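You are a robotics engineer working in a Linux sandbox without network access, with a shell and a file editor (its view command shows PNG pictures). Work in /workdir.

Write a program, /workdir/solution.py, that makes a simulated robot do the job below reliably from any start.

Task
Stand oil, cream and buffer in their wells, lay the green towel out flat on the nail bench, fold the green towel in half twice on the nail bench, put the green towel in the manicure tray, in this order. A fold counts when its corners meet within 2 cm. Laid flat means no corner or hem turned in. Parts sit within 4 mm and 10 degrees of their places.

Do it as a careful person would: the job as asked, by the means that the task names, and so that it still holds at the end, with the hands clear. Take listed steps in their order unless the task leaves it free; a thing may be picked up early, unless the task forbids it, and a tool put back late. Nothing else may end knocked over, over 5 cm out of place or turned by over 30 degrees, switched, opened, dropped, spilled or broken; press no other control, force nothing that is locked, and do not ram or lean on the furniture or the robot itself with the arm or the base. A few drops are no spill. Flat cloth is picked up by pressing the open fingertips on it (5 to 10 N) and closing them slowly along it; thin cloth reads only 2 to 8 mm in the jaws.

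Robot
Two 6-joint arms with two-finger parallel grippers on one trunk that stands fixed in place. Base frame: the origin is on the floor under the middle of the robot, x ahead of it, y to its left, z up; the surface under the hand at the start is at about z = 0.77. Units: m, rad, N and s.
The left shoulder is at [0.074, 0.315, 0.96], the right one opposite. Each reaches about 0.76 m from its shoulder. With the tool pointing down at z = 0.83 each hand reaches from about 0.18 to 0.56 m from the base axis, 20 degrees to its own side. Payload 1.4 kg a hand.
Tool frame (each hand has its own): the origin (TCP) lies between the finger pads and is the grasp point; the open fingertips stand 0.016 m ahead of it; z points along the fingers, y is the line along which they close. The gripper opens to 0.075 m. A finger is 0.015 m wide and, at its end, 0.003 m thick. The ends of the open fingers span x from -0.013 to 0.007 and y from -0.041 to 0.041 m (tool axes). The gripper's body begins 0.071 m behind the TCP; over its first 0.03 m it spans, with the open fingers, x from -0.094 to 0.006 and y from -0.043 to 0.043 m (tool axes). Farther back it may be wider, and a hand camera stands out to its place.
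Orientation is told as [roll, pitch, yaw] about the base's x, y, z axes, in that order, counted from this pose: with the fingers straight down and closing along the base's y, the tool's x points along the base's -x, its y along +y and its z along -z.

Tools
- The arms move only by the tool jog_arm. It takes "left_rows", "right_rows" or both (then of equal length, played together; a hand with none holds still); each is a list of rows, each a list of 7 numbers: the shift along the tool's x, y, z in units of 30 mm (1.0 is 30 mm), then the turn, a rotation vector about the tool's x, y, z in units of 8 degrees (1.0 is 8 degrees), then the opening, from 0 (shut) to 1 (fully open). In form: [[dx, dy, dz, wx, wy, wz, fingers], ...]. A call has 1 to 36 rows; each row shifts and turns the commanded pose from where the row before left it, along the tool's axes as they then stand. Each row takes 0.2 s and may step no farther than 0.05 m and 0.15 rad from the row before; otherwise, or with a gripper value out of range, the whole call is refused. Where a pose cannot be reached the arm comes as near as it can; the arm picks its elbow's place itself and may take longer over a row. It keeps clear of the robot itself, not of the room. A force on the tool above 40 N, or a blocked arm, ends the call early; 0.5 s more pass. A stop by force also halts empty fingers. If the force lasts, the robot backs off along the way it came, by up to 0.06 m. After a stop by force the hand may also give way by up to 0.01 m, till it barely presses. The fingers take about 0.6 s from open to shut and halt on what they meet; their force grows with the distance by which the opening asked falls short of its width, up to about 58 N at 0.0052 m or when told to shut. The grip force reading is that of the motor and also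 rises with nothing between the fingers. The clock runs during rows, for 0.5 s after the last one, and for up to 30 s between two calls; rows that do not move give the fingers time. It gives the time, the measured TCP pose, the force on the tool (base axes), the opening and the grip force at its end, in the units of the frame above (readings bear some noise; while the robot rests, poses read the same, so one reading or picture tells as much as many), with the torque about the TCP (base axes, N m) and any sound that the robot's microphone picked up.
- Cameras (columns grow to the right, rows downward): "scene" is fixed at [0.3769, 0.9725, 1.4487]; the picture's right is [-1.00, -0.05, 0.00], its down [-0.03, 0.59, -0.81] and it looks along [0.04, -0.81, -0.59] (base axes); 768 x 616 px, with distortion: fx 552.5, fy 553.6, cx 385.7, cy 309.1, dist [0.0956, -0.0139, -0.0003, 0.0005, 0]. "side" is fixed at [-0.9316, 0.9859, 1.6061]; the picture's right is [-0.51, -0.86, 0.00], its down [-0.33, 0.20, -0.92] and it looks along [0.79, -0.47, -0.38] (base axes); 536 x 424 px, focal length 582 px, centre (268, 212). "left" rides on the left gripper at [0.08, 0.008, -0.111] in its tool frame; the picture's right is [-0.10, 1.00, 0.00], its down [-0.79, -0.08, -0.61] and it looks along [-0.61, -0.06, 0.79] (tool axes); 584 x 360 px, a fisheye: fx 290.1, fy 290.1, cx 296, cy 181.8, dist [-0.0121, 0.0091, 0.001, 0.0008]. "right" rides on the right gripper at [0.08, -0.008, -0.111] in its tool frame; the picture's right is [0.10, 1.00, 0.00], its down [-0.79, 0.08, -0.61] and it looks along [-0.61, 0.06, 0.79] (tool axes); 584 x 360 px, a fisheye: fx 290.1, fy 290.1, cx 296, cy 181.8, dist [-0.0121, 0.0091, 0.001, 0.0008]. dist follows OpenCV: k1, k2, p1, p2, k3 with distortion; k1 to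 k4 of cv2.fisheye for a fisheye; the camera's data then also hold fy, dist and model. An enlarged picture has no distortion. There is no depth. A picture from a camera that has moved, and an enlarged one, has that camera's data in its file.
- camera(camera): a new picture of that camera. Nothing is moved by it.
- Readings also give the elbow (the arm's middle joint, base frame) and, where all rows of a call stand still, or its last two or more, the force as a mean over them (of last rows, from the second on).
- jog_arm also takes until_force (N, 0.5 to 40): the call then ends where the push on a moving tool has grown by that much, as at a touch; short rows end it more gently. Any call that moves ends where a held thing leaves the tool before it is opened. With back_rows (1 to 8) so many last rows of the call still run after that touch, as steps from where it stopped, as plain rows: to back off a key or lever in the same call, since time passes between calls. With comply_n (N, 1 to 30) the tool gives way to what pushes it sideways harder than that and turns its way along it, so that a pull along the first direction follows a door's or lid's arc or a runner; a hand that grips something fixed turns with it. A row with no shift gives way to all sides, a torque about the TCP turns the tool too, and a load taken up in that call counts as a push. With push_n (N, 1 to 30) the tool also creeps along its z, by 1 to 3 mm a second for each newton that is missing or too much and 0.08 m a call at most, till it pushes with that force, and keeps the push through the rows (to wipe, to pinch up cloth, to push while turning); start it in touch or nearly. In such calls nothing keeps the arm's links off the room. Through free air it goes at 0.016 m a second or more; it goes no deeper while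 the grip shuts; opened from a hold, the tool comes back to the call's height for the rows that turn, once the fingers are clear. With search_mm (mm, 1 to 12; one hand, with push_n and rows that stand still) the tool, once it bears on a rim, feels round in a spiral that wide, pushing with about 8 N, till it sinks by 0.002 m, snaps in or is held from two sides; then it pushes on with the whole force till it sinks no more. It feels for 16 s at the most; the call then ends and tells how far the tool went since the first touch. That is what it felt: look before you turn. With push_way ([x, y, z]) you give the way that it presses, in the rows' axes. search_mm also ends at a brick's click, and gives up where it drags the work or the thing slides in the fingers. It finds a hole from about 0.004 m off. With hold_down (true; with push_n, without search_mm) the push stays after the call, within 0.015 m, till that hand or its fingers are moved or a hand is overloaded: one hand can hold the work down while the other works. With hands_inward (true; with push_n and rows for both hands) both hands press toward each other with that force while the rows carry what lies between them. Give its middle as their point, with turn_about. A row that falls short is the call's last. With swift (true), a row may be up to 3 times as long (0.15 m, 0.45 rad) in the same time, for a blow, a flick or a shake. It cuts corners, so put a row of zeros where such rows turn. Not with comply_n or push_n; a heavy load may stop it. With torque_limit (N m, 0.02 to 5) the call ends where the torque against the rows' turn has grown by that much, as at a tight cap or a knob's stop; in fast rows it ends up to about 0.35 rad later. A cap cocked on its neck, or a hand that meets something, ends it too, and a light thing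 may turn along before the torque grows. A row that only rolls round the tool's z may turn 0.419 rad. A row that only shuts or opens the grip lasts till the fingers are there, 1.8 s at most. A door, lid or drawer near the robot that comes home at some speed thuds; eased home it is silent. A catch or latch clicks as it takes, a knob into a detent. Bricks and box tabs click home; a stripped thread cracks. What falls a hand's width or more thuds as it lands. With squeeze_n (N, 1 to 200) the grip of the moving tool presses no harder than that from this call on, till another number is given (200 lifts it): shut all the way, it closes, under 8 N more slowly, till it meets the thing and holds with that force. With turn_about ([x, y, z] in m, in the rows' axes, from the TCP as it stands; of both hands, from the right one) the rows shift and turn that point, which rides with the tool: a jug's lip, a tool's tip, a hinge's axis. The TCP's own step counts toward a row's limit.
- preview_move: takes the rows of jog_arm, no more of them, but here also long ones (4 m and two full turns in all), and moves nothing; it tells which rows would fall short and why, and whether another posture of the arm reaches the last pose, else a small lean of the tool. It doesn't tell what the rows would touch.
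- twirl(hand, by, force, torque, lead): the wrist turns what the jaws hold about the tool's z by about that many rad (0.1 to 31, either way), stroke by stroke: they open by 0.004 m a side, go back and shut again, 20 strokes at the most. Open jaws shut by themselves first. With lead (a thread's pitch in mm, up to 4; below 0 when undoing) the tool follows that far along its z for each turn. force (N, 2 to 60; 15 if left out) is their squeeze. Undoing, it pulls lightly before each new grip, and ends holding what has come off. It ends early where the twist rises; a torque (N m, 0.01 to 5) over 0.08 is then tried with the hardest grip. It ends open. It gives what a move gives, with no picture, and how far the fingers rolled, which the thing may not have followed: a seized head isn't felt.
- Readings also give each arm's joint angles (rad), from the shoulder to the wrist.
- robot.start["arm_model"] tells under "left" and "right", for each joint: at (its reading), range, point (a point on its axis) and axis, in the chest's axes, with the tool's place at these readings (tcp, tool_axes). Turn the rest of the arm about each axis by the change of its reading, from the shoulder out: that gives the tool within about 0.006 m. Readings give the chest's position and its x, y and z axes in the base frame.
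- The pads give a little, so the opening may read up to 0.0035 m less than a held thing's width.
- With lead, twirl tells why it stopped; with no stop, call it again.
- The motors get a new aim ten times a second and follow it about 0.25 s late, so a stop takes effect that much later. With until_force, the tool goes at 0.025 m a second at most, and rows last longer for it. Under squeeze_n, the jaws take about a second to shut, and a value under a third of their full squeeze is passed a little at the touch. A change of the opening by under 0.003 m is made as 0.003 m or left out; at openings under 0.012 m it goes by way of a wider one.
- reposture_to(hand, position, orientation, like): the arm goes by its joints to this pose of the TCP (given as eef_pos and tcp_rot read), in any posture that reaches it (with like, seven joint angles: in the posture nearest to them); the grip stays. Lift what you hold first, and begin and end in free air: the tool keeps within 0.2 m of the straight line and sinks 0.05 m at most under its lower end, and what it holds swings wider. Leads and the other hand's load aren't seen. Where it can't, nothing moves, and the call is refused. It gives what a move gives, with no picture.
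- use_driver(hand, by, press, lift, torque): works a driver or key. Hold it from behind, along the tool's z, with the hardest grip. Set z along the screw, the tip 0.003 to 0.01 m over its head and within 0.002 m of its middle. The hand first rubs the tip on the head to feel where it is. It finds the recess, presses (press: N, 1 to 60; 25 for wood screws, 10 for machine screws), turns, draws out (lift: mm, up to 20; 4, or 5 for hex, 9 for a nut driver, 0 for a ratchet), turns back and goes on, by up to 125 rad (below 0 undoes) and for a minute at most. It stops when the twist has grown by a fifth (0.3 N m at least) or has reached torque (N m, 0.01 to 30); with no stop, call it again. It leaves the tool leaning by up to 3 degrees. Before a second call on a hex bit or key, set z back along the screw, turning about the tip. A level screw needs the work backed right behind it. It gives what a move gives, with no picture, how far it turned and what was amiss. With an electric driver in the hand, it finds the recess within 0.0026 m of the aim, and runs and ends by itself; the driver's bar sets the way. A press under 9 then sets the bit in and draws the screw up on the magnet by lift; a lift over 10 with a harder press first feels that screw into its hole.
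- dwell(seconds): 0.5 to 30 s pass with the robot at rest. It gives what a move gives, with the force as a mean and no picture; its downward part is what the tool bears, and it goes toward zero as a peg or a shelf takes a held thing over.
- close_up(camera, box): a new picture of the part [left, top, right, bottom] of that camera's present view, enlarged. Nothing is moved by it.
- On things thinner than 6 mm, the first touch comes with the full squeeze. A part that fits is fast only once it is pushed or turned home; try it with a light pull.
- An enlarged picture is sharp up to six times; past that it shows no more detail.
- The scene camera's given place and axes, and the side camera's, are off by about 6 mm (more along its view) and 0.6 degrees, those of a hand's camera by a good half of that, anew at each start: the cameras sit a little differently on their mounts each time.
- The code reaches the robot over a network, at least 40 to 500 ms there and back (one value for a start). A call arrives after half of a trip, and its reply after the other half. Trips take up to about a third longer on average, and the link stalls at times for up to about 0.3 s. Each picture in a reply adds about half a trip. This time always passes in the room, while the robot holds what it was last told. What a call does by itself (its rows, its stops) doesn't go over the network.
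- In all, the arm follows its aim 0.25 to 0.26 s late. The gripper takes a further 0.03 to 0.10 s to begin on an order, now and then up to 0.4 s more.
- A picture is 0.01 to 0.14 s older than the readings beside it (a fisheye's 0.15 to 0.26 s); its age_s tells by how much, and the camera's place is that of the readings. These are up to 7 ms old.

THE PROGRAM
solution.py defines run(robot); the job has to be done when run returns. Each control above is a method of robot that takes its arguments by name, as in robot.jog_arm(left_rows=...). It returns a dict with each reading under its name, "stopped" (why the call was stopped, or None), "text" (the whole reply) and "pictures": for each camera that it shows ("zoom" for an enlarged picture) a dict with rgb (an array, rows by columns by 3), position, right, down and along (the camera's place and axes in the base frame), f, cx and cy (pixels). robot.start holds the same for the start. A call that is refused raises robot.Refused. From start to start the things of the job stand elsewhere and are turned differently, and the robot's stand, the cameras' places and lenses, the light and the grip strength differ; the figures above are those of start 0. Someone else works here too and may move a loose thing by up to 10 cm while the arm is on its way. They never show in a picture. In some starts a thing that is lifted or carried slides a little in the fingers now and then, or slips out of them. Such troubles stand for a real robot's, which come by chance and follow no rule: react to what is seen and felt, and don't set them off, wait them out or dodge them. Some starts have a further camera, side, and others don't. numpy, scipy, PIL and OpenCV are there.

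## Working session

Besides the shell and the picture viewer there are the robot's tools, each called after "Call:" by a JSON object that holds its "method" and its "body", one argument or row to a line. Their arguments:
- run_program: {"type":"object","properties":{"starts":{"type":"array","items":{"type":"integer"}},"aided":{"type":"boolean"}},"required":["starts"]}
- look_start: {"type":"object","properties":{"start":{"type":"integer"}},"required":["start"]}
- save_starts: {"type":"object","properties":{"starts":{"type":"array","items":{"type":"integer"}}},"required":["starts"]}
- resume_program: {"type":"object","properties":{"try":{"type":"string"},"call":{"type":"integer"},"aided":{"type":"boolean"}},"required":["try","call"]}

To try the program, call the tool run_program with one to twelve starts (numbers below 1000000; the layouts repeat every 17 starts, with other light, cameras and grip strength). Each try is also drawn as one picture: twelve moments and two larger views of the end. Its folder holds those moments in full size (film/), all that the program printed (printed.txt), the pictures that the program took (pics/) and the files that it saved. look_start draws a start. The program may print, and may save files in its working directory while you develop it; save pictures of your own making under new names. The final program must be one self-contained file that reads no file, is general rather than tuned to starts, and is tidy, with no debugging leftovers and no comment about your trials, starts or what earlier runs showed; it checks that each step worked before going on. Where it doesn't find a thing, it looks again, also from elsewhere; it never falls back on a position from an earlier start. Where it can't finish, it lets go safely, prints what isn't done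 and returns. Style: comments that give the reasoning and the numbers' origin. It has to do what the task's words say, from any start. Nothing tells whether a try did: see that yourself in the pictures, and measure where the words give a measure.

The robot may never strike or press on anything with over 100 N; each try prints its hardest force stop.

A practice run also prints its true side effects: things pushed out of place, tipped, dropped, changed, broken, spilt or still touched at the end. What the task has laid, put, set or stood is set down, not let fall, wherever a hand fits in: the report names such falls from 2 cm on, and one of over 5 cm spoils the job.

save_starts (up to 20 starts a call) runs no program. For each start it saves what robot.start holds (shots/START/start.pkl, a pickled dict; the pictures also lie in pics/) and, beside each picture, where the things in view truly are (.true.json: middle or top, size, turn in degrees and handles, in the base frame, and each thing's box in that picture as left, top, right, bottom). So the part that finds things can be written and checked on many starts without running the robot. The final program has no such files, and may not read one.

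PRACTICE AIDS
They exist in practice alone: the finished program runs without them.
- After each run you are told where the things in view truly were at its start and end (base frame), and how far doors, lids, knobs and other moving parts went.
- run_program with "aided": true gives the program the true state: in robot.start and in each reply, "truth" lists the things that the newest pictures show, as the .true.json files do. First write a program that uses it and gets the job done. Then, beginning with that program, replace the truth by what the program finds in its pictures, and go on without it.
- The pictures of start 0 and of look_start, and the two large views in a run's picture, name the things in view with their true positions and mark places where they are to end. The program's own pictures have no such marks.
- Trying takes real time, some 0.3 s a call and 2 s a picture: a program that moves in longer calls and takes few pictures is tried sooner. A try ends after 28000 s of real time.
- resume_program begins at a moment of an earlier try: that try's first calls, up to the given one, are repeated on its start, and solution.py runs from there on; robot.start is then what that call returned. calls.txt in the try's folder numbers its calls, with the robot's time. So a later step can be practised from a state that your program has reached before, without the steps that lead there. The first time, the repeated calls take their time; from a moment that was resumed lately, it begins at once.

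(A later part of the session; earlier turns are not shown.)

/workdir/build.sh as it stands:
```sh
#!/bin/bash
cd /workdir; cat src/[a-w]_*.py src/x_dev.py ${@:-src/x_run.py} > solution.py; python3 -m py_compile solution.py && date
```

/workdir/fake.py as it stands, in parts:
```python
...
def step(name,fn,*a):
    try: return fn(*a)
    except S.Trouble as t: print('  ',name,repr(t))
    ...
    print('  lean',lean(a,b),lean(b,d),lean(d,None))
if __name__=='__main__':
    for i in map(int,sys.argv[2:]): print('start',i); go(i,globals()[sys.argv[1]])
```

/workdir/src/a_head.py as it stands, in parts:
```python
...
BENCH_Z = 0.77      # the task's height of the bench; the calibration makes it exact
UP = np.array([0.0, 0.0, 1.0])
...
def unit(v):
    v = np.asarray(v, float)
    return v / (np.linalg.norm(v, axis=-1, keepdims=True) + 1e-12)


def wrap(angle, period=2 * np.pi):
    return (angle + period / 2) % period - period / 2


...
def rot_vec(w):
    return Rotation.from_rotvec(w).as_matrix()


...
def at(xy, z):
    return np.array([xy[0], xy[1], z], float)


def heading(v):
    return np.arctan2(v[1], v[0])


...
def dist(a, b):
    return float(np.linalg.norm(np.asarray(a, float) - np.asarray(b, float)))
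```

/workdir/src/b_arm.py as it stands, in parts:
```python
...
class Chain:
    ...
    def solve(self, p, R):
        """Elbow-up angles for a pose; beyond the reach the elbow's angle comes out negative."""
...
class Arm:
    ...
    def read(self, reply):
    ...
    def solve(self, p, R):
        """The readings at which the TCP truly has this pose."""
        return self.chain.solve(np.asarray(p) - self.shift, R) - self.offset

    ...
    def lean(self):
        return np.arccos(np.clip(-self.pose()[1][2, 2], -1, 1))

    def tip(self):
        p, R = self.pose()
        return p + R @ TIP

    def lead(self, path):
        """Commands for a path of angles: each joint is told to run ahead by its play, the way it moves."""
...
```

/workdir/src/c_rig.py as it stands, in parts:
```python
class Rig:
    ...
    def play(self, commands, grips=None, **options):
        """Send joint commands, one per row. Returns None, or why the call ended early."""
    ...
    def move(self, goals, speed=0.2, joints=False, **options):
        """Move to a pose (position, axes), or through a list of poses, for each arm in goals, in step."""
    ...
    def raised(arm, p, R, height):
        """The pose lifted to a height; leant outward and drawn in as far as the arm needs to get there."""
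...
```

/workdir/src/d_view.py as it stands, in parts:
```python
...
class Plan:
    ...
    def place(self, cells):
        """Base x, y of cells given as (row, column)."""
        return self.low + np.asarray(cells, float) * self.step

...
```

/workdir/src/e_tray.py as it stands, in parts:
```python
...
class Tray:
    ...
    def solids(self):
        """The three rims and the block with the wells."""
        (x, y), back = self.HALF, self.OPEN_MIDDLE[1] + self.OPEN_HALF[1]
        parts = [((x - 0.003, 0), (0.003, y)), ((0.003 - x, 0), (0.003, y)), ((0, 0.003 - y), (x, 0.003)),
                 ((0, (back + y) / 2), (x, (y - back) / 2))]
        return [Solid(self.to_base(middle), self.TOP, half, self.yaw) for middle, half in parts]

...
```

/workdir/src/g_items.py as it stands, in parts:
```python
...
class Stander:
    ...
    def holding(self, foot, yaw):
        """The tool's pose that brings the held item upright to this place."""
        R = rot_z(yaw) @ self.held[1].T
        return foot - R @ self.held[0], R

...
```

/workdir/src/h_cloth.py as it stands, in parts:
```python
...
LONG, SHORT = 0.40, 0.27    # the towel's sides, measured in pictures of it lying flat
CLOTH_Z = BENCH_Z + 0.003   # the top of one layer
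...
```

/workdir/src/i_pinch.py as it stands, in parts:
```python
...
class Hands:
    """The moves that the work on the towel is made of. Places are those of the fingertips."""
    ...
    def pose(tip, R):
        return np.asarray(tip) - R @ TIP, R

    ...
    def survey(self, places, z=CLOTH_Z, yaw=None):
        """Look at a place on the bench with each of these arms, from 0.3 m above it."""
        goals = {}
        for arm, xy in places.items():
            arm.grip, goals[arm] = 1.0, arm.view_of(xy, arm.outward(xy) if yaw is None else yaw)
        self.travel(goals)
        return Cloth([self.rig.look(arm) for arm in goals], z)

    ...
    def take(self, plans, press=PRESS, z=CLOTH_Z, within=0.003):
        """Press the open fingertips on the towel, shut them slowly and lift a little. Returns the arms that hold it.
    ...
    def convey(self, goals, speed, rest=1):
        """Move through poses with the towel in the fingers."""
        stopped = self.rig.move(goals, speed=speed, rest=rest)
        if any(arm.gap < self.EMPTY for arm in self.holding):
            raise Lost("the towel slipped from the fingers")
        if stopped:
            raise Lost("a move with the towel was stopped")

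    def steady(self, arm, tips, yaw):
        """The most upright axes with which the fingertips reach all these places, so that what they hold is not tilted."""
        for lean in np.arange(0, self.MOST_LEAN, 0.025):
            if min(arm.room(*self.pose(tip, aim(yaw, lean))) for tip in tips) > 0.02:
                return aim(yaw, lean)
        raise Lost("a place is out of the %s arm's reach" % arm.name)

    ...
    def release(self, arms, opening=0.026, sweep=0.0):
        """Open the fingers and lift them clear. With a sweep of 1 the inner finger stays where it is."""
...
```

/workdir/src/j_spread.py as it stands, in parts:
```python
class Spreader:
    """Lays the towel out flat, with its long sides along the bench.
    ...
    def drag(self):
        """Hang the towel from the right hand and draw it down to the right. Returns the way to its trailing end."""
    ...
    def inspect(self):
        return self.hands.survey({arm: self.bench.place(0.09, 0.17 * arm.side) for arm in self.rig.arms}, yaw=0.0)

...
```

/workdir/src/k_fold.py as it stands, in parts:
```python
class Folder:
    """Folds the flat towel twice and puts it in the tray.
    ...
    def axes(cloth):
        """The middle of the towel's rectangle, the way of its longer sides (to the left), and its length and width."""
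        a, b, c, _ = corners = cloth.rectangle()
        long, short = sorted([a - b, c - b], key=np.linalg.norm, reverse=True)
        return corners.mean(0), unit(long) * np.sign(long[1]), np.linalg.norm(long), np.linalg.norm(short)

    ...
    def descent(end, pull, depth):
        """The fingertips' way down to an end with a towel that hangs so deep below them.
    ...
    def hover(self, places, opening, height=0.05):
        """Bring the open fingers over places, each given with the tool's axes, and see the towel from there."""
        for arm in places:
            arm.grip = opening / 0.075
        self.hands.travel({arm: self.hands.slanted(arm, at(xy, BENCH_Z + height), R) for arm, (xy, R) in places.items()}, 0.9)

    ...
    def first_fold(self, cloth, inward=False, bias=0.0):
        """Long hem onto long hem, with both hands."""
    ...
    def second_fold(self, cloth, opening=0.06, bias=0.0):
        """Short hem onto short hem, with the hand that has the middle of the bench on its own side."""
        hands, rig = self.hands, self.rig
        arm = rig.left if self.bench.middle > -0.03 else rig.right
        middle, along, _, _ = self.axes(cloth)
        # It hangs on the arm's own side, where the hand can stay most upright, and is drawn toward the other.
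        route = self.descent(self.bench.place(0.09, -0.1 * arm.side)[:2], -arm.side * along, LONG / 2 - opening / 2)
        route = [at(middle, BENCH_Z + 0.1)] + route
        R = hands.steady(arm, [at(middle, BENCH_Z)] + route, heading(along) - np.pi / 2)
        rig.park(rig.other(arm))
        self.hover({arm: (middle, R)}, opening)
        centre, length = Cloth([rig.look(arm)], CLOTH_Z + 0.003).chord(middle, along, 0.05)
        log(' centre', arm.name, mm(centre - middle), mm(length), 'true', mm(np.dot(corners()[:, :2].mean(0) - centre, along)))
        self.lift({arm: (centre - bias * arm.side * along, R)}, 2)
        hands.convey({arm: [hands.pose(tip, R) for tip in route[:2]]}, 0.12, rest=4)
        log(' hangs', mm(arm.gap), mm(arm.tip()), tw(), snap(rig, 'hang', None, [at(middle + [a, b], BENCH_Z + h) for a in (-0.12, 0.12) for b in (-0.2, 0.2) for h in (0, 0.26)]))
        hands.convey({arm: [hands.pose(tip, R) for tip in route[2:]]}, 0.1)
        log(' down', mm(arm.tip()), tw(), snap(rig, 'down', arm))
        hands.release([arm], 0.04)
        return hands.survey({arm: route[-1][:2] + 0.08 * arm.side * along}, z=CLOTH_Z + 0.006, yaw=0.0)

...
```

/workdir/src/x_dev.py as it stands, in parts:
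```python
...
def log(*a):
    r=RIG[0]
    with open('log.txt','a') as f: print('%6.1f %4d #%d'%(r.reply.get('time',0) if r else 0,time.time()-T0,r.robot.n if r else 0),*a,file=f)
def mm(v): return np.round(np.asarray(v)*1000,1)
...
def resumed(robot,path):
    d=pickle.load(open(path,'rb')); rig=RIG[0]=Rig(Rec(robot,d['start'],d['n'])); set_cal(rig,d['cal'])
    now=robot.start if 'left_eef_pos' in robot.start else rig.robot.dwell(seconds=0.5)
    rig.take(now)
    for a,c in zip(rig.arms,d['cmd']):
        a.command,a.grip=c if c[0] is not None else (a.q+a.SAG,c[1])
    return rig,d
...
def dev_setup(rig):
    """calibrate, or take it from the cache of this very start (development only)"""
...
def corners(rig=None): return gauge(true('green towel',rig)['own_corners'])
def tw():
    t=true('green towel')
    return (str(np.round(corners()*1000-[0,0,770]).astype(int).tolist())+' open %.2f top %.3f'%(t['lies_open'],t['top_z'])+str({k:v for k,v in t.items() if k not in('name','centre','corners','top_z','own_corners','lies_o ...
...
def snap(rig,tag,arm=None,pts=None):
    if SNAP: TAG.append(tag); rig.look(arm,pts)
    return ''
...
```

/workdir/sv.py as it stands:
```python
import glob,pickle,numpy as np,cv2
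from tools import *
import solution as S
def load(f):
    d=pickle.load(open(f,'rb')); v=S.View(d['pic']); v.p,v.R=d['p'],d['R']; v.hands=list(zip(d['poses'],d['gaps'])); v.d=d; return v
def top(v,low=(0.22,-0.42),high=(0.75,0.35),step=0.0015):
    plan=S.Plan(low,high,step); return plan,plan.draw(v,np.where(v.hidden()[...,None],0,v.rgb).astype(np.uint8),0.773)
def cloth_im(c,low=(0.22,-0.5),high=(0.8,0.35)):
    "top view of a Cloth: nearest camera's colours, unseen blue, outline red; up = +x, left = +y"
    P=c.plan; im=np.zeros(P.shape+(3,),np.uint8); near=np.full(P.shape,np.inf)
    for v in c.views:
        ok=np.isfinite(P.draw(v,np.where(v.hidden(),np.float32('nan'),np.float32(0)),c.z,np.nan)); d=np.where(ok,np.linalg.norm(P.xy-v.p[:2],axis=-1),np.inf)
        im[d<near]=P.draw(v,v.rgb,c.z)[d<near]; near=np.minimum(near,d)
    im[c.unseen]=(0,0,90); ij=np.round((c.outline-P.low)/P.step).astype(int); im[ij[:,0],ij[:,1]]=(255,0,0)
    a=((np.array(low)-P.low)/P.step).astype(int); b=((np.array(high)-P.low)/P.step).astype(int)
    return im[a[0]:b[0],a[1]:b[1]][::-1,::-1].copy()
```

View /workdir/v/b.png

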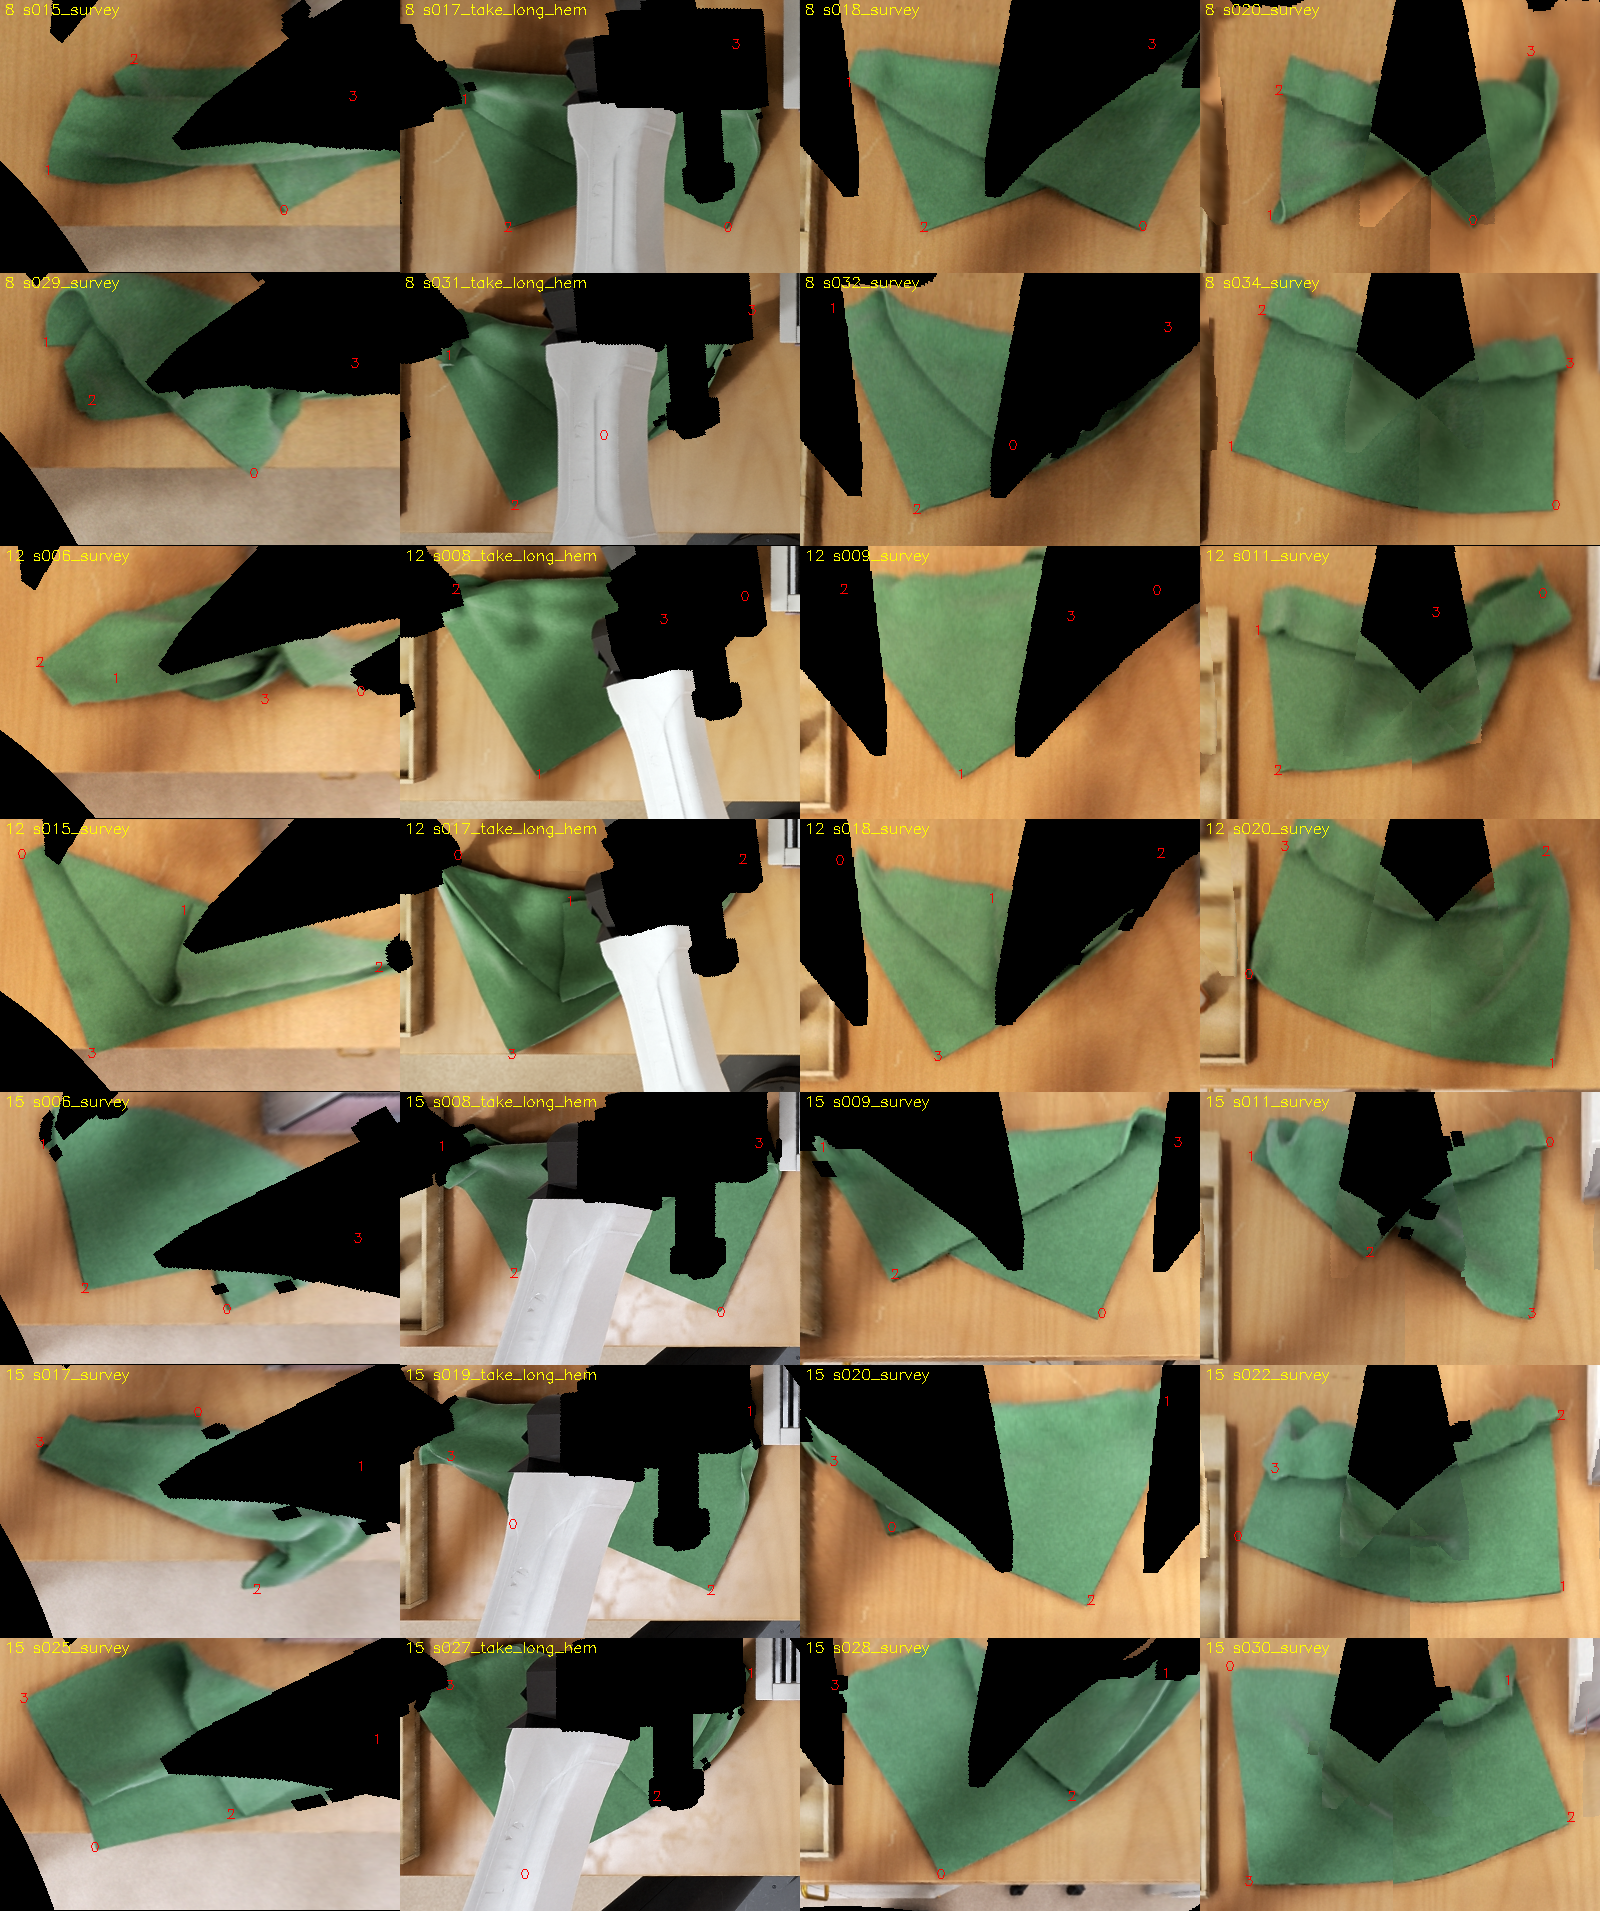

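View /workdir/v/a.png

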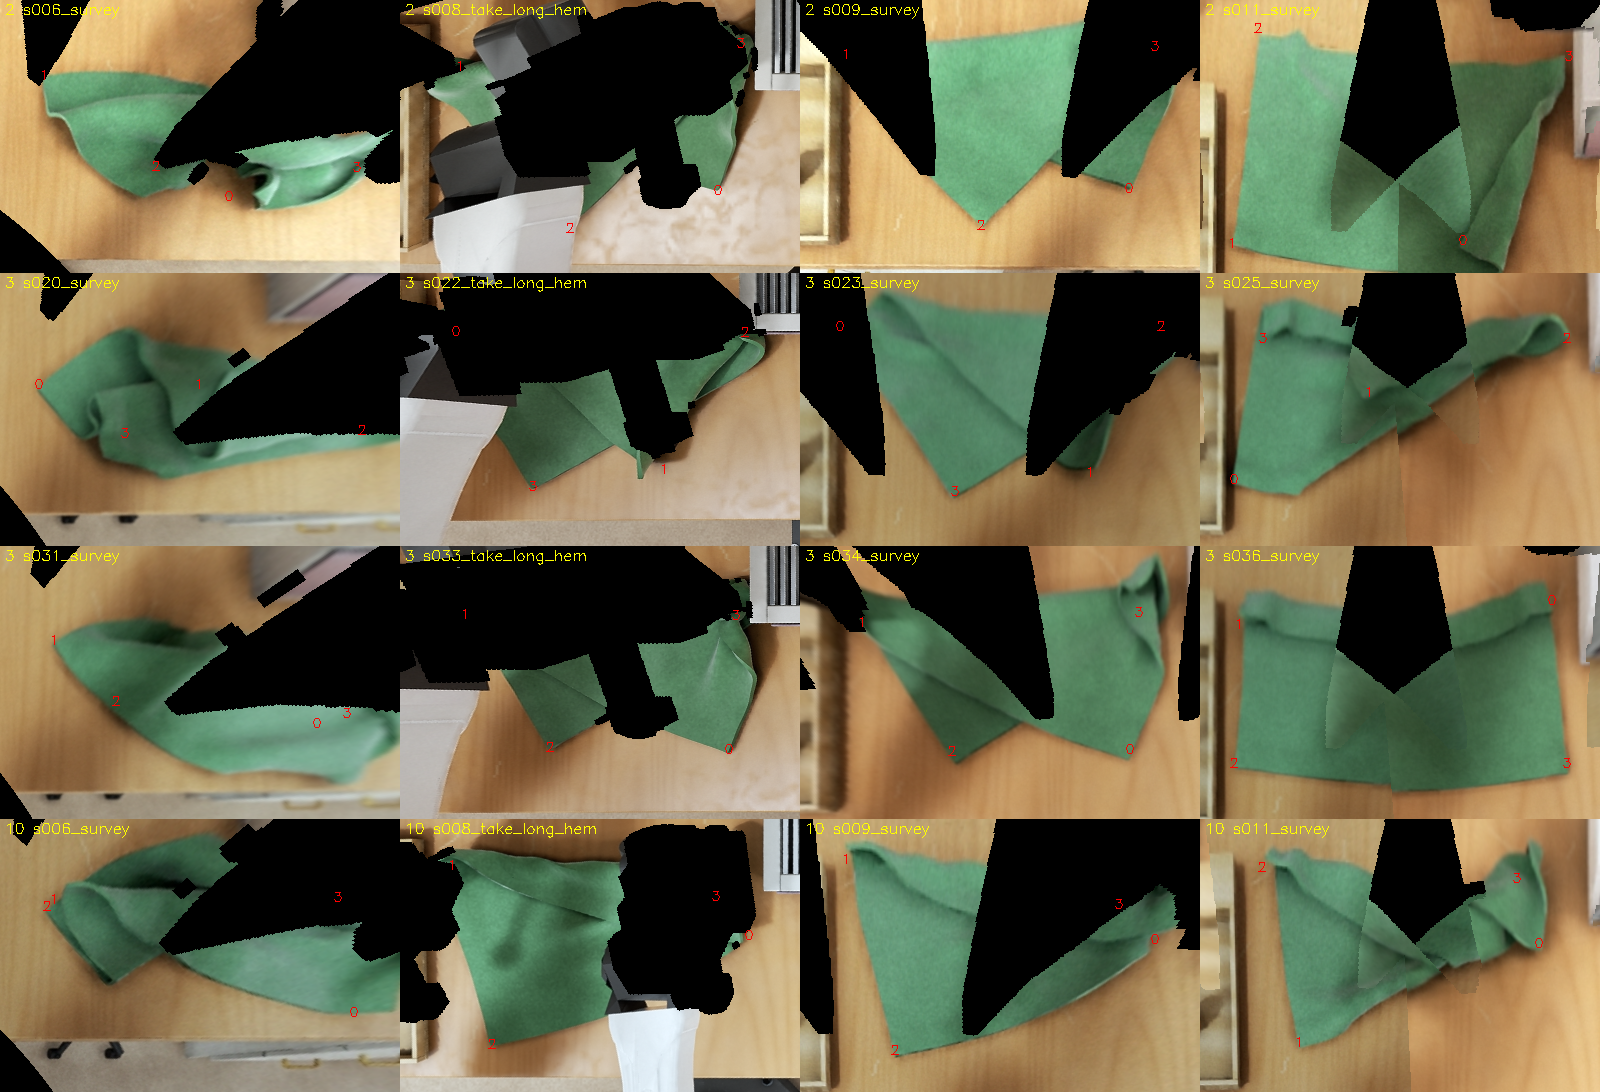

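```bash
cd /workdir
cat > src/x_f1.py <<'E'

def pairs():
    C=corners(); return 'pairs '+' '.join('%d%d:%s'%(a,b,np.round(1000*(C[a]-C[b])).astype(int).tolist()) for a,b in ((0,3),(1,2),(0,1),(3,2)) if dist(C[a],C[b])<0.15)+' max %.0f'%(1000*max(dist(a,b) for a in C for b in C))
def resume_towel(robot,path):
    rig,d=resumed(robot,path); tray,bench=dev_setup(rig)
    hands=Hands(rig,bench,tray.solids()+[bench.extractor]); return rig,tray,bench,hands,Spreader(hands)
def around(p,h0=-0.25,h1=0.03): return [p+[a,b,h] for a in (-0.13,0.13) for b in (-0.15,0.15) for h in (h0,h1)]
def packet(fo,cloth):
    middle,along,L,W=fo.axes(cloth); out=along*np.sign(np.dot(middle-corners()[:,:2].mean(0),along))
    log('packet',mm(middle),mm([L,W]),'turn %.0f'%np.degrees(heading(along)-np.pi/2),tw()); log(pairs())
    return middle,along,out,L,W
def look_packet(fo,arm,xy): return fo.hands.survey({arm:xy},z=CLOTH_Z+0.006,yaw=0.0)
def exp_H(fo,arm,cloth):
    hands,rig=fo.hands,fo.rig; middle,along,out,L,W=packet(fo,cloth); op=0.065
    xy=middle+out*(L/2+0.014-op/2); end=xy-out*op/2
    route=fo.descent(end,out,0.2)
    R=hands.steady(arm,[at(xy,BENCH_Z)]+route,heading(along)-np.pi/2); T=rot_vec(0.15*np.cross(UP,at(out,0)))
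    fo.hover({arm:(xy,T@R)},op,0.06)
    hands.take({arm:(xy,T@R,-out*op/2)},0.012,z=BENCH_Z+0.012); hands.holding[arm]=np.zeros(2)
    hands.convey({arm:[hands.pose(t,R) for t in (at(end-0.05*out,BENCH_Z+0.08),at(end-0.17*out,BENCH_Z+0.2),route[0])]},0.12,rest=4)
    log(' hangs',mm(arm.gap),mm(arm.tip()),tw(),snap(rig,'hang',None,around(arm.tip())))
    hands.convey({arm:[hands.pose(t,R) for t in route[1:]]},0.1)
    log(' down',mm(arm.tip()),tw(),snap(rig,'down',arm))
    hands.release([arm],0.04); return look_packet(fo,arm,middle)
def exp_C(fo,arm,cloth,inset,press):
    hands,rig=fo.hands,fo.rig; middle,along,out,L,W=packet(fo,cloth); op=0.06
    xy=middle+out*(L/2-inset); R=hands.steady(arm,[at(xy,BENCH_Z+h) for h in (-0.02,0.09)],heading(-arm.side*along))
    fo.hover({arm:(xy,R)},op,0.06)
    hands.take({arm:(xy,R,(0,0))},press,z=BENCH_Z+0.012); hands.holding[arm]=np.zeros(2)
    hands.convey({arm:[hands.pose(at(xy,BENCH_Z+0.085),R)]},0.1,rest=3)
    log(' hangs',mm(arm.gap),mm(arm.tip()),tw(),snap(rig,'hang',None,around(arm.tip(),-0.1)))
    hands.convey({arm:[hands.pose(at(xy+0.02*out,BENCH_Z+0.016),R)]},0.1)
    hands.release([arm],op); return look_packet(fo,arm,middle)
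def exp_P(fo,arm,start,goal,z0,z1):
    "start: middle of the hem to take; goal: where it is to end"
    hands,rig=fo.hands,fo.rig; d=unit(goal-start); op=0.048
    xy=start+d*(0.008+op/2); a,b=xy+d*op/2,goal-d*0.056
    route=[at(a+(b-a)*t,BENCH_Z+h) for t,h in ((0.15,0.07),(0.5,0.11),(0.85,0.065),(1,z1))]
    R=hands.steady(arm,[at(xy,BENCH_Z-0.01)]+route,wrap(heading(d)+np.pi/2,np.pi))
    fo.hover({arm:(xy,R)},op,0.06)
    hands.take({arm:(xy,R,d*op/2)},z=BENCH_Z+z0); hands.holding[arm]=np.zeros(2)
    hands.convey({arm:[hands.pose(t,R) for t in route]},0.1)
    log(' down',mm(arm.gap),mm(arm.tip()-route[-1]),tw(),snap(rig,'down',arm))
    p=arm.pose()[0]; path=[arm.solve(p+at(d*0.025*t,0),R) for t in np.linspace(0,1,5)[1:]]
    rig.play({arm:arm.lead(path+path[-1:]*2)},{arm:[0.17,0.33,0.5,0.67,0.67,0.67]}); hands.holding={}
    log(' open',tw(),snap(rig,'open',arm))
    rig.move({arm:[(p+at(d*0.085,0),R),rig.raised(arm,p+at(d*0.085,0),R,p[2]+0.06)]},speed=0.1)
    return look_packet(fo,arm,(start+goal)/2+0.05*d)
@guarded
def run(robot):
    global SNAP
    rig,tray,bench,hands,sp=resume_towel(robot,'/workdir/runs/018_start12/ck_laid3.pkl')
    fo=Folder(sp); arm=rig.left
    cloth=sp.inspect()
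    cloth=fo.first_fold(cloth,inward=True); log(pairs())
    SNAP=True
    cloth=fo.second_fold(cloth,0.052,0.004)
    cloth=exp_H(fo,arm,cloth)
    cloth=exp_C(fo,arm,cloth,0.06,0.03)
    middle,along,out,L,W=packet(fo,cloth)
    start=middle-out*L/2
    cloth=exp_P(fo,arm,start,start+out*0.38,0.012,0.012); log('unfolded',tw()); log(pairs())
E
python3 - <<'E'
p='/workdir/src/k_fold.py'; s=open(p).read()
s=s.replace("-arm.side * along, LONG / 2 - opening / 2)","-arm.side * along, LONG / 2 + 0.005)")
s=s.replace("self.bench.place(0.09, -0.1 * arm.side)","self.bench.place(0.09, -0.04 * arm.side)")
s=s.replace("centre - bias * arm.side * along","centre + bias * arm.side * along")
s=s.replace("route = [at(middle, BENCH_Z + 0.1)] + route","route = [at(middle, BENCH_Z + 0.21)] + route")
open(p,'w').write(s)
p='/workdir/fake.py'; s=open(p).read()
s=s.replace("if __name__","""def exp(f,h):
    sp=S.Spreader(h); fo=S.Folder(sp); arm=h.rig.left; f.poly[[1,2],0]-=0.135; c=sp.inspect(); step('f2',fo.second_fold,c,0.052,0.004); print(S.np.degrees(arm.lean()))
    f.poly[[0,1],1]+=0.13; f.poly[[2,3],1]-=0.06; c=sp.inspect(); S.corners=lambda: np.array([[0.5,0.15,0.77]]*4)
    step('H',S.exp_H,fo,arm,c); step('C',S.exp_C,fo,arm,c,0.06,0.03); m,a,o,L,W=S.packet(fo,c); step('P',S.exp_P,fo,arm,m-o*L/2,m-o*L/2+o*0.38,0.012,0.012)
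if __name__""")
open(p,'w').write(s)
E
./build.sh src/x_f1.py; python3 fake.py exp 12;  grep -E "centre|press|packet" /tmp/fk/log.txt | cut -c1-150
```

```text
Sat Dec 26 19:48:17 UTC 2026
start 12
5.793635311405362
   H Lost("a pose is out of the left arm's reach")
   P Lost("a pose is out of the left arm's reach")
 clear (np.float64(0.0682644657363947), 'left', (np.float64(0.08), np.float64(0.11), np.float64(0.03))) time 85
   9.5    0 #6  centre left [ 0. -0.] 391.5 true -319.2
  14.0    0 #9  press left [0. 0. 3.] [0 0 0] lean 19 yaw 0 open 52
  37.8    0 #20 packet [444.8  62.2] [211.5 136.5] turn 0 [[500, 150, 0], [500, 150, 0], [500, 150, 0], [500, 150, 0]] open 0.24 top 0.844
  40.5    0 #21 packet [444.8  62.2] [211.5 136.5] turn 0 [[500, 150, 0], [500, 150, 0], [500, 150, 0], [500, 150, 0]] open 0.24 top 0.844
  49.1    0 #25  press left [0.4 0.6 3. ] [0 0 0] lean 1 yaw -90 open 60
  64.4    0 #33 packet [444.8  62.2] [211.5 136.5] turn 0 [[500, 150, 0], [500, 150, 0], [500, 150, 0], [500, 150, 0]] open 0.24 top 0.844
  73.6    0 #39  press left [-0.9  0.6  3. ] [0 0 0] lean 36 yaw 0 open 48
```

```bash
cd /workdir && ls && wc -l src/*.py
```

```text
__pycache__
an1.py
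an2.py
an3.py
an4.py
an5.py
an6.py
big.py
build.sh
cache
cyc.py
fake.py
fit1.pkl
lg.py
pics
runs
rv.py
sh2.py
shots
showsn.py
solution.py
src
start0
sv.py
t_items.py
t_loc.py
t_oil.py
t_reach.py
t_s2.py
t_shape.py
t_sight.py
t_tray.py
tools.py
tv.py
v
    77 src/a_head.py
   225 src/b_arm.py
   186 src/c_rig.py
   115 src/d_view.py
   169 src/e_tray.py
   114 src/f_cal.py
    37 src/g_bench.py
   296 src/g_items.py
    79 src/h_cloth.py
   200 src/i_pinch.py
   174 src/j_spread.py
   116 src/k_fold.py
    20 src/x_arm.py
   115 src/x_dev.py
    39 src/x_exp.py
    62 src/x_f1.py
    19 src/x_fr.py
    52 src/x_lib.py
     0 src/x_none.py
    12 src/x_p1.py
     9 src/x_run.py
    77 src/x_vis.py
  2193 total
```

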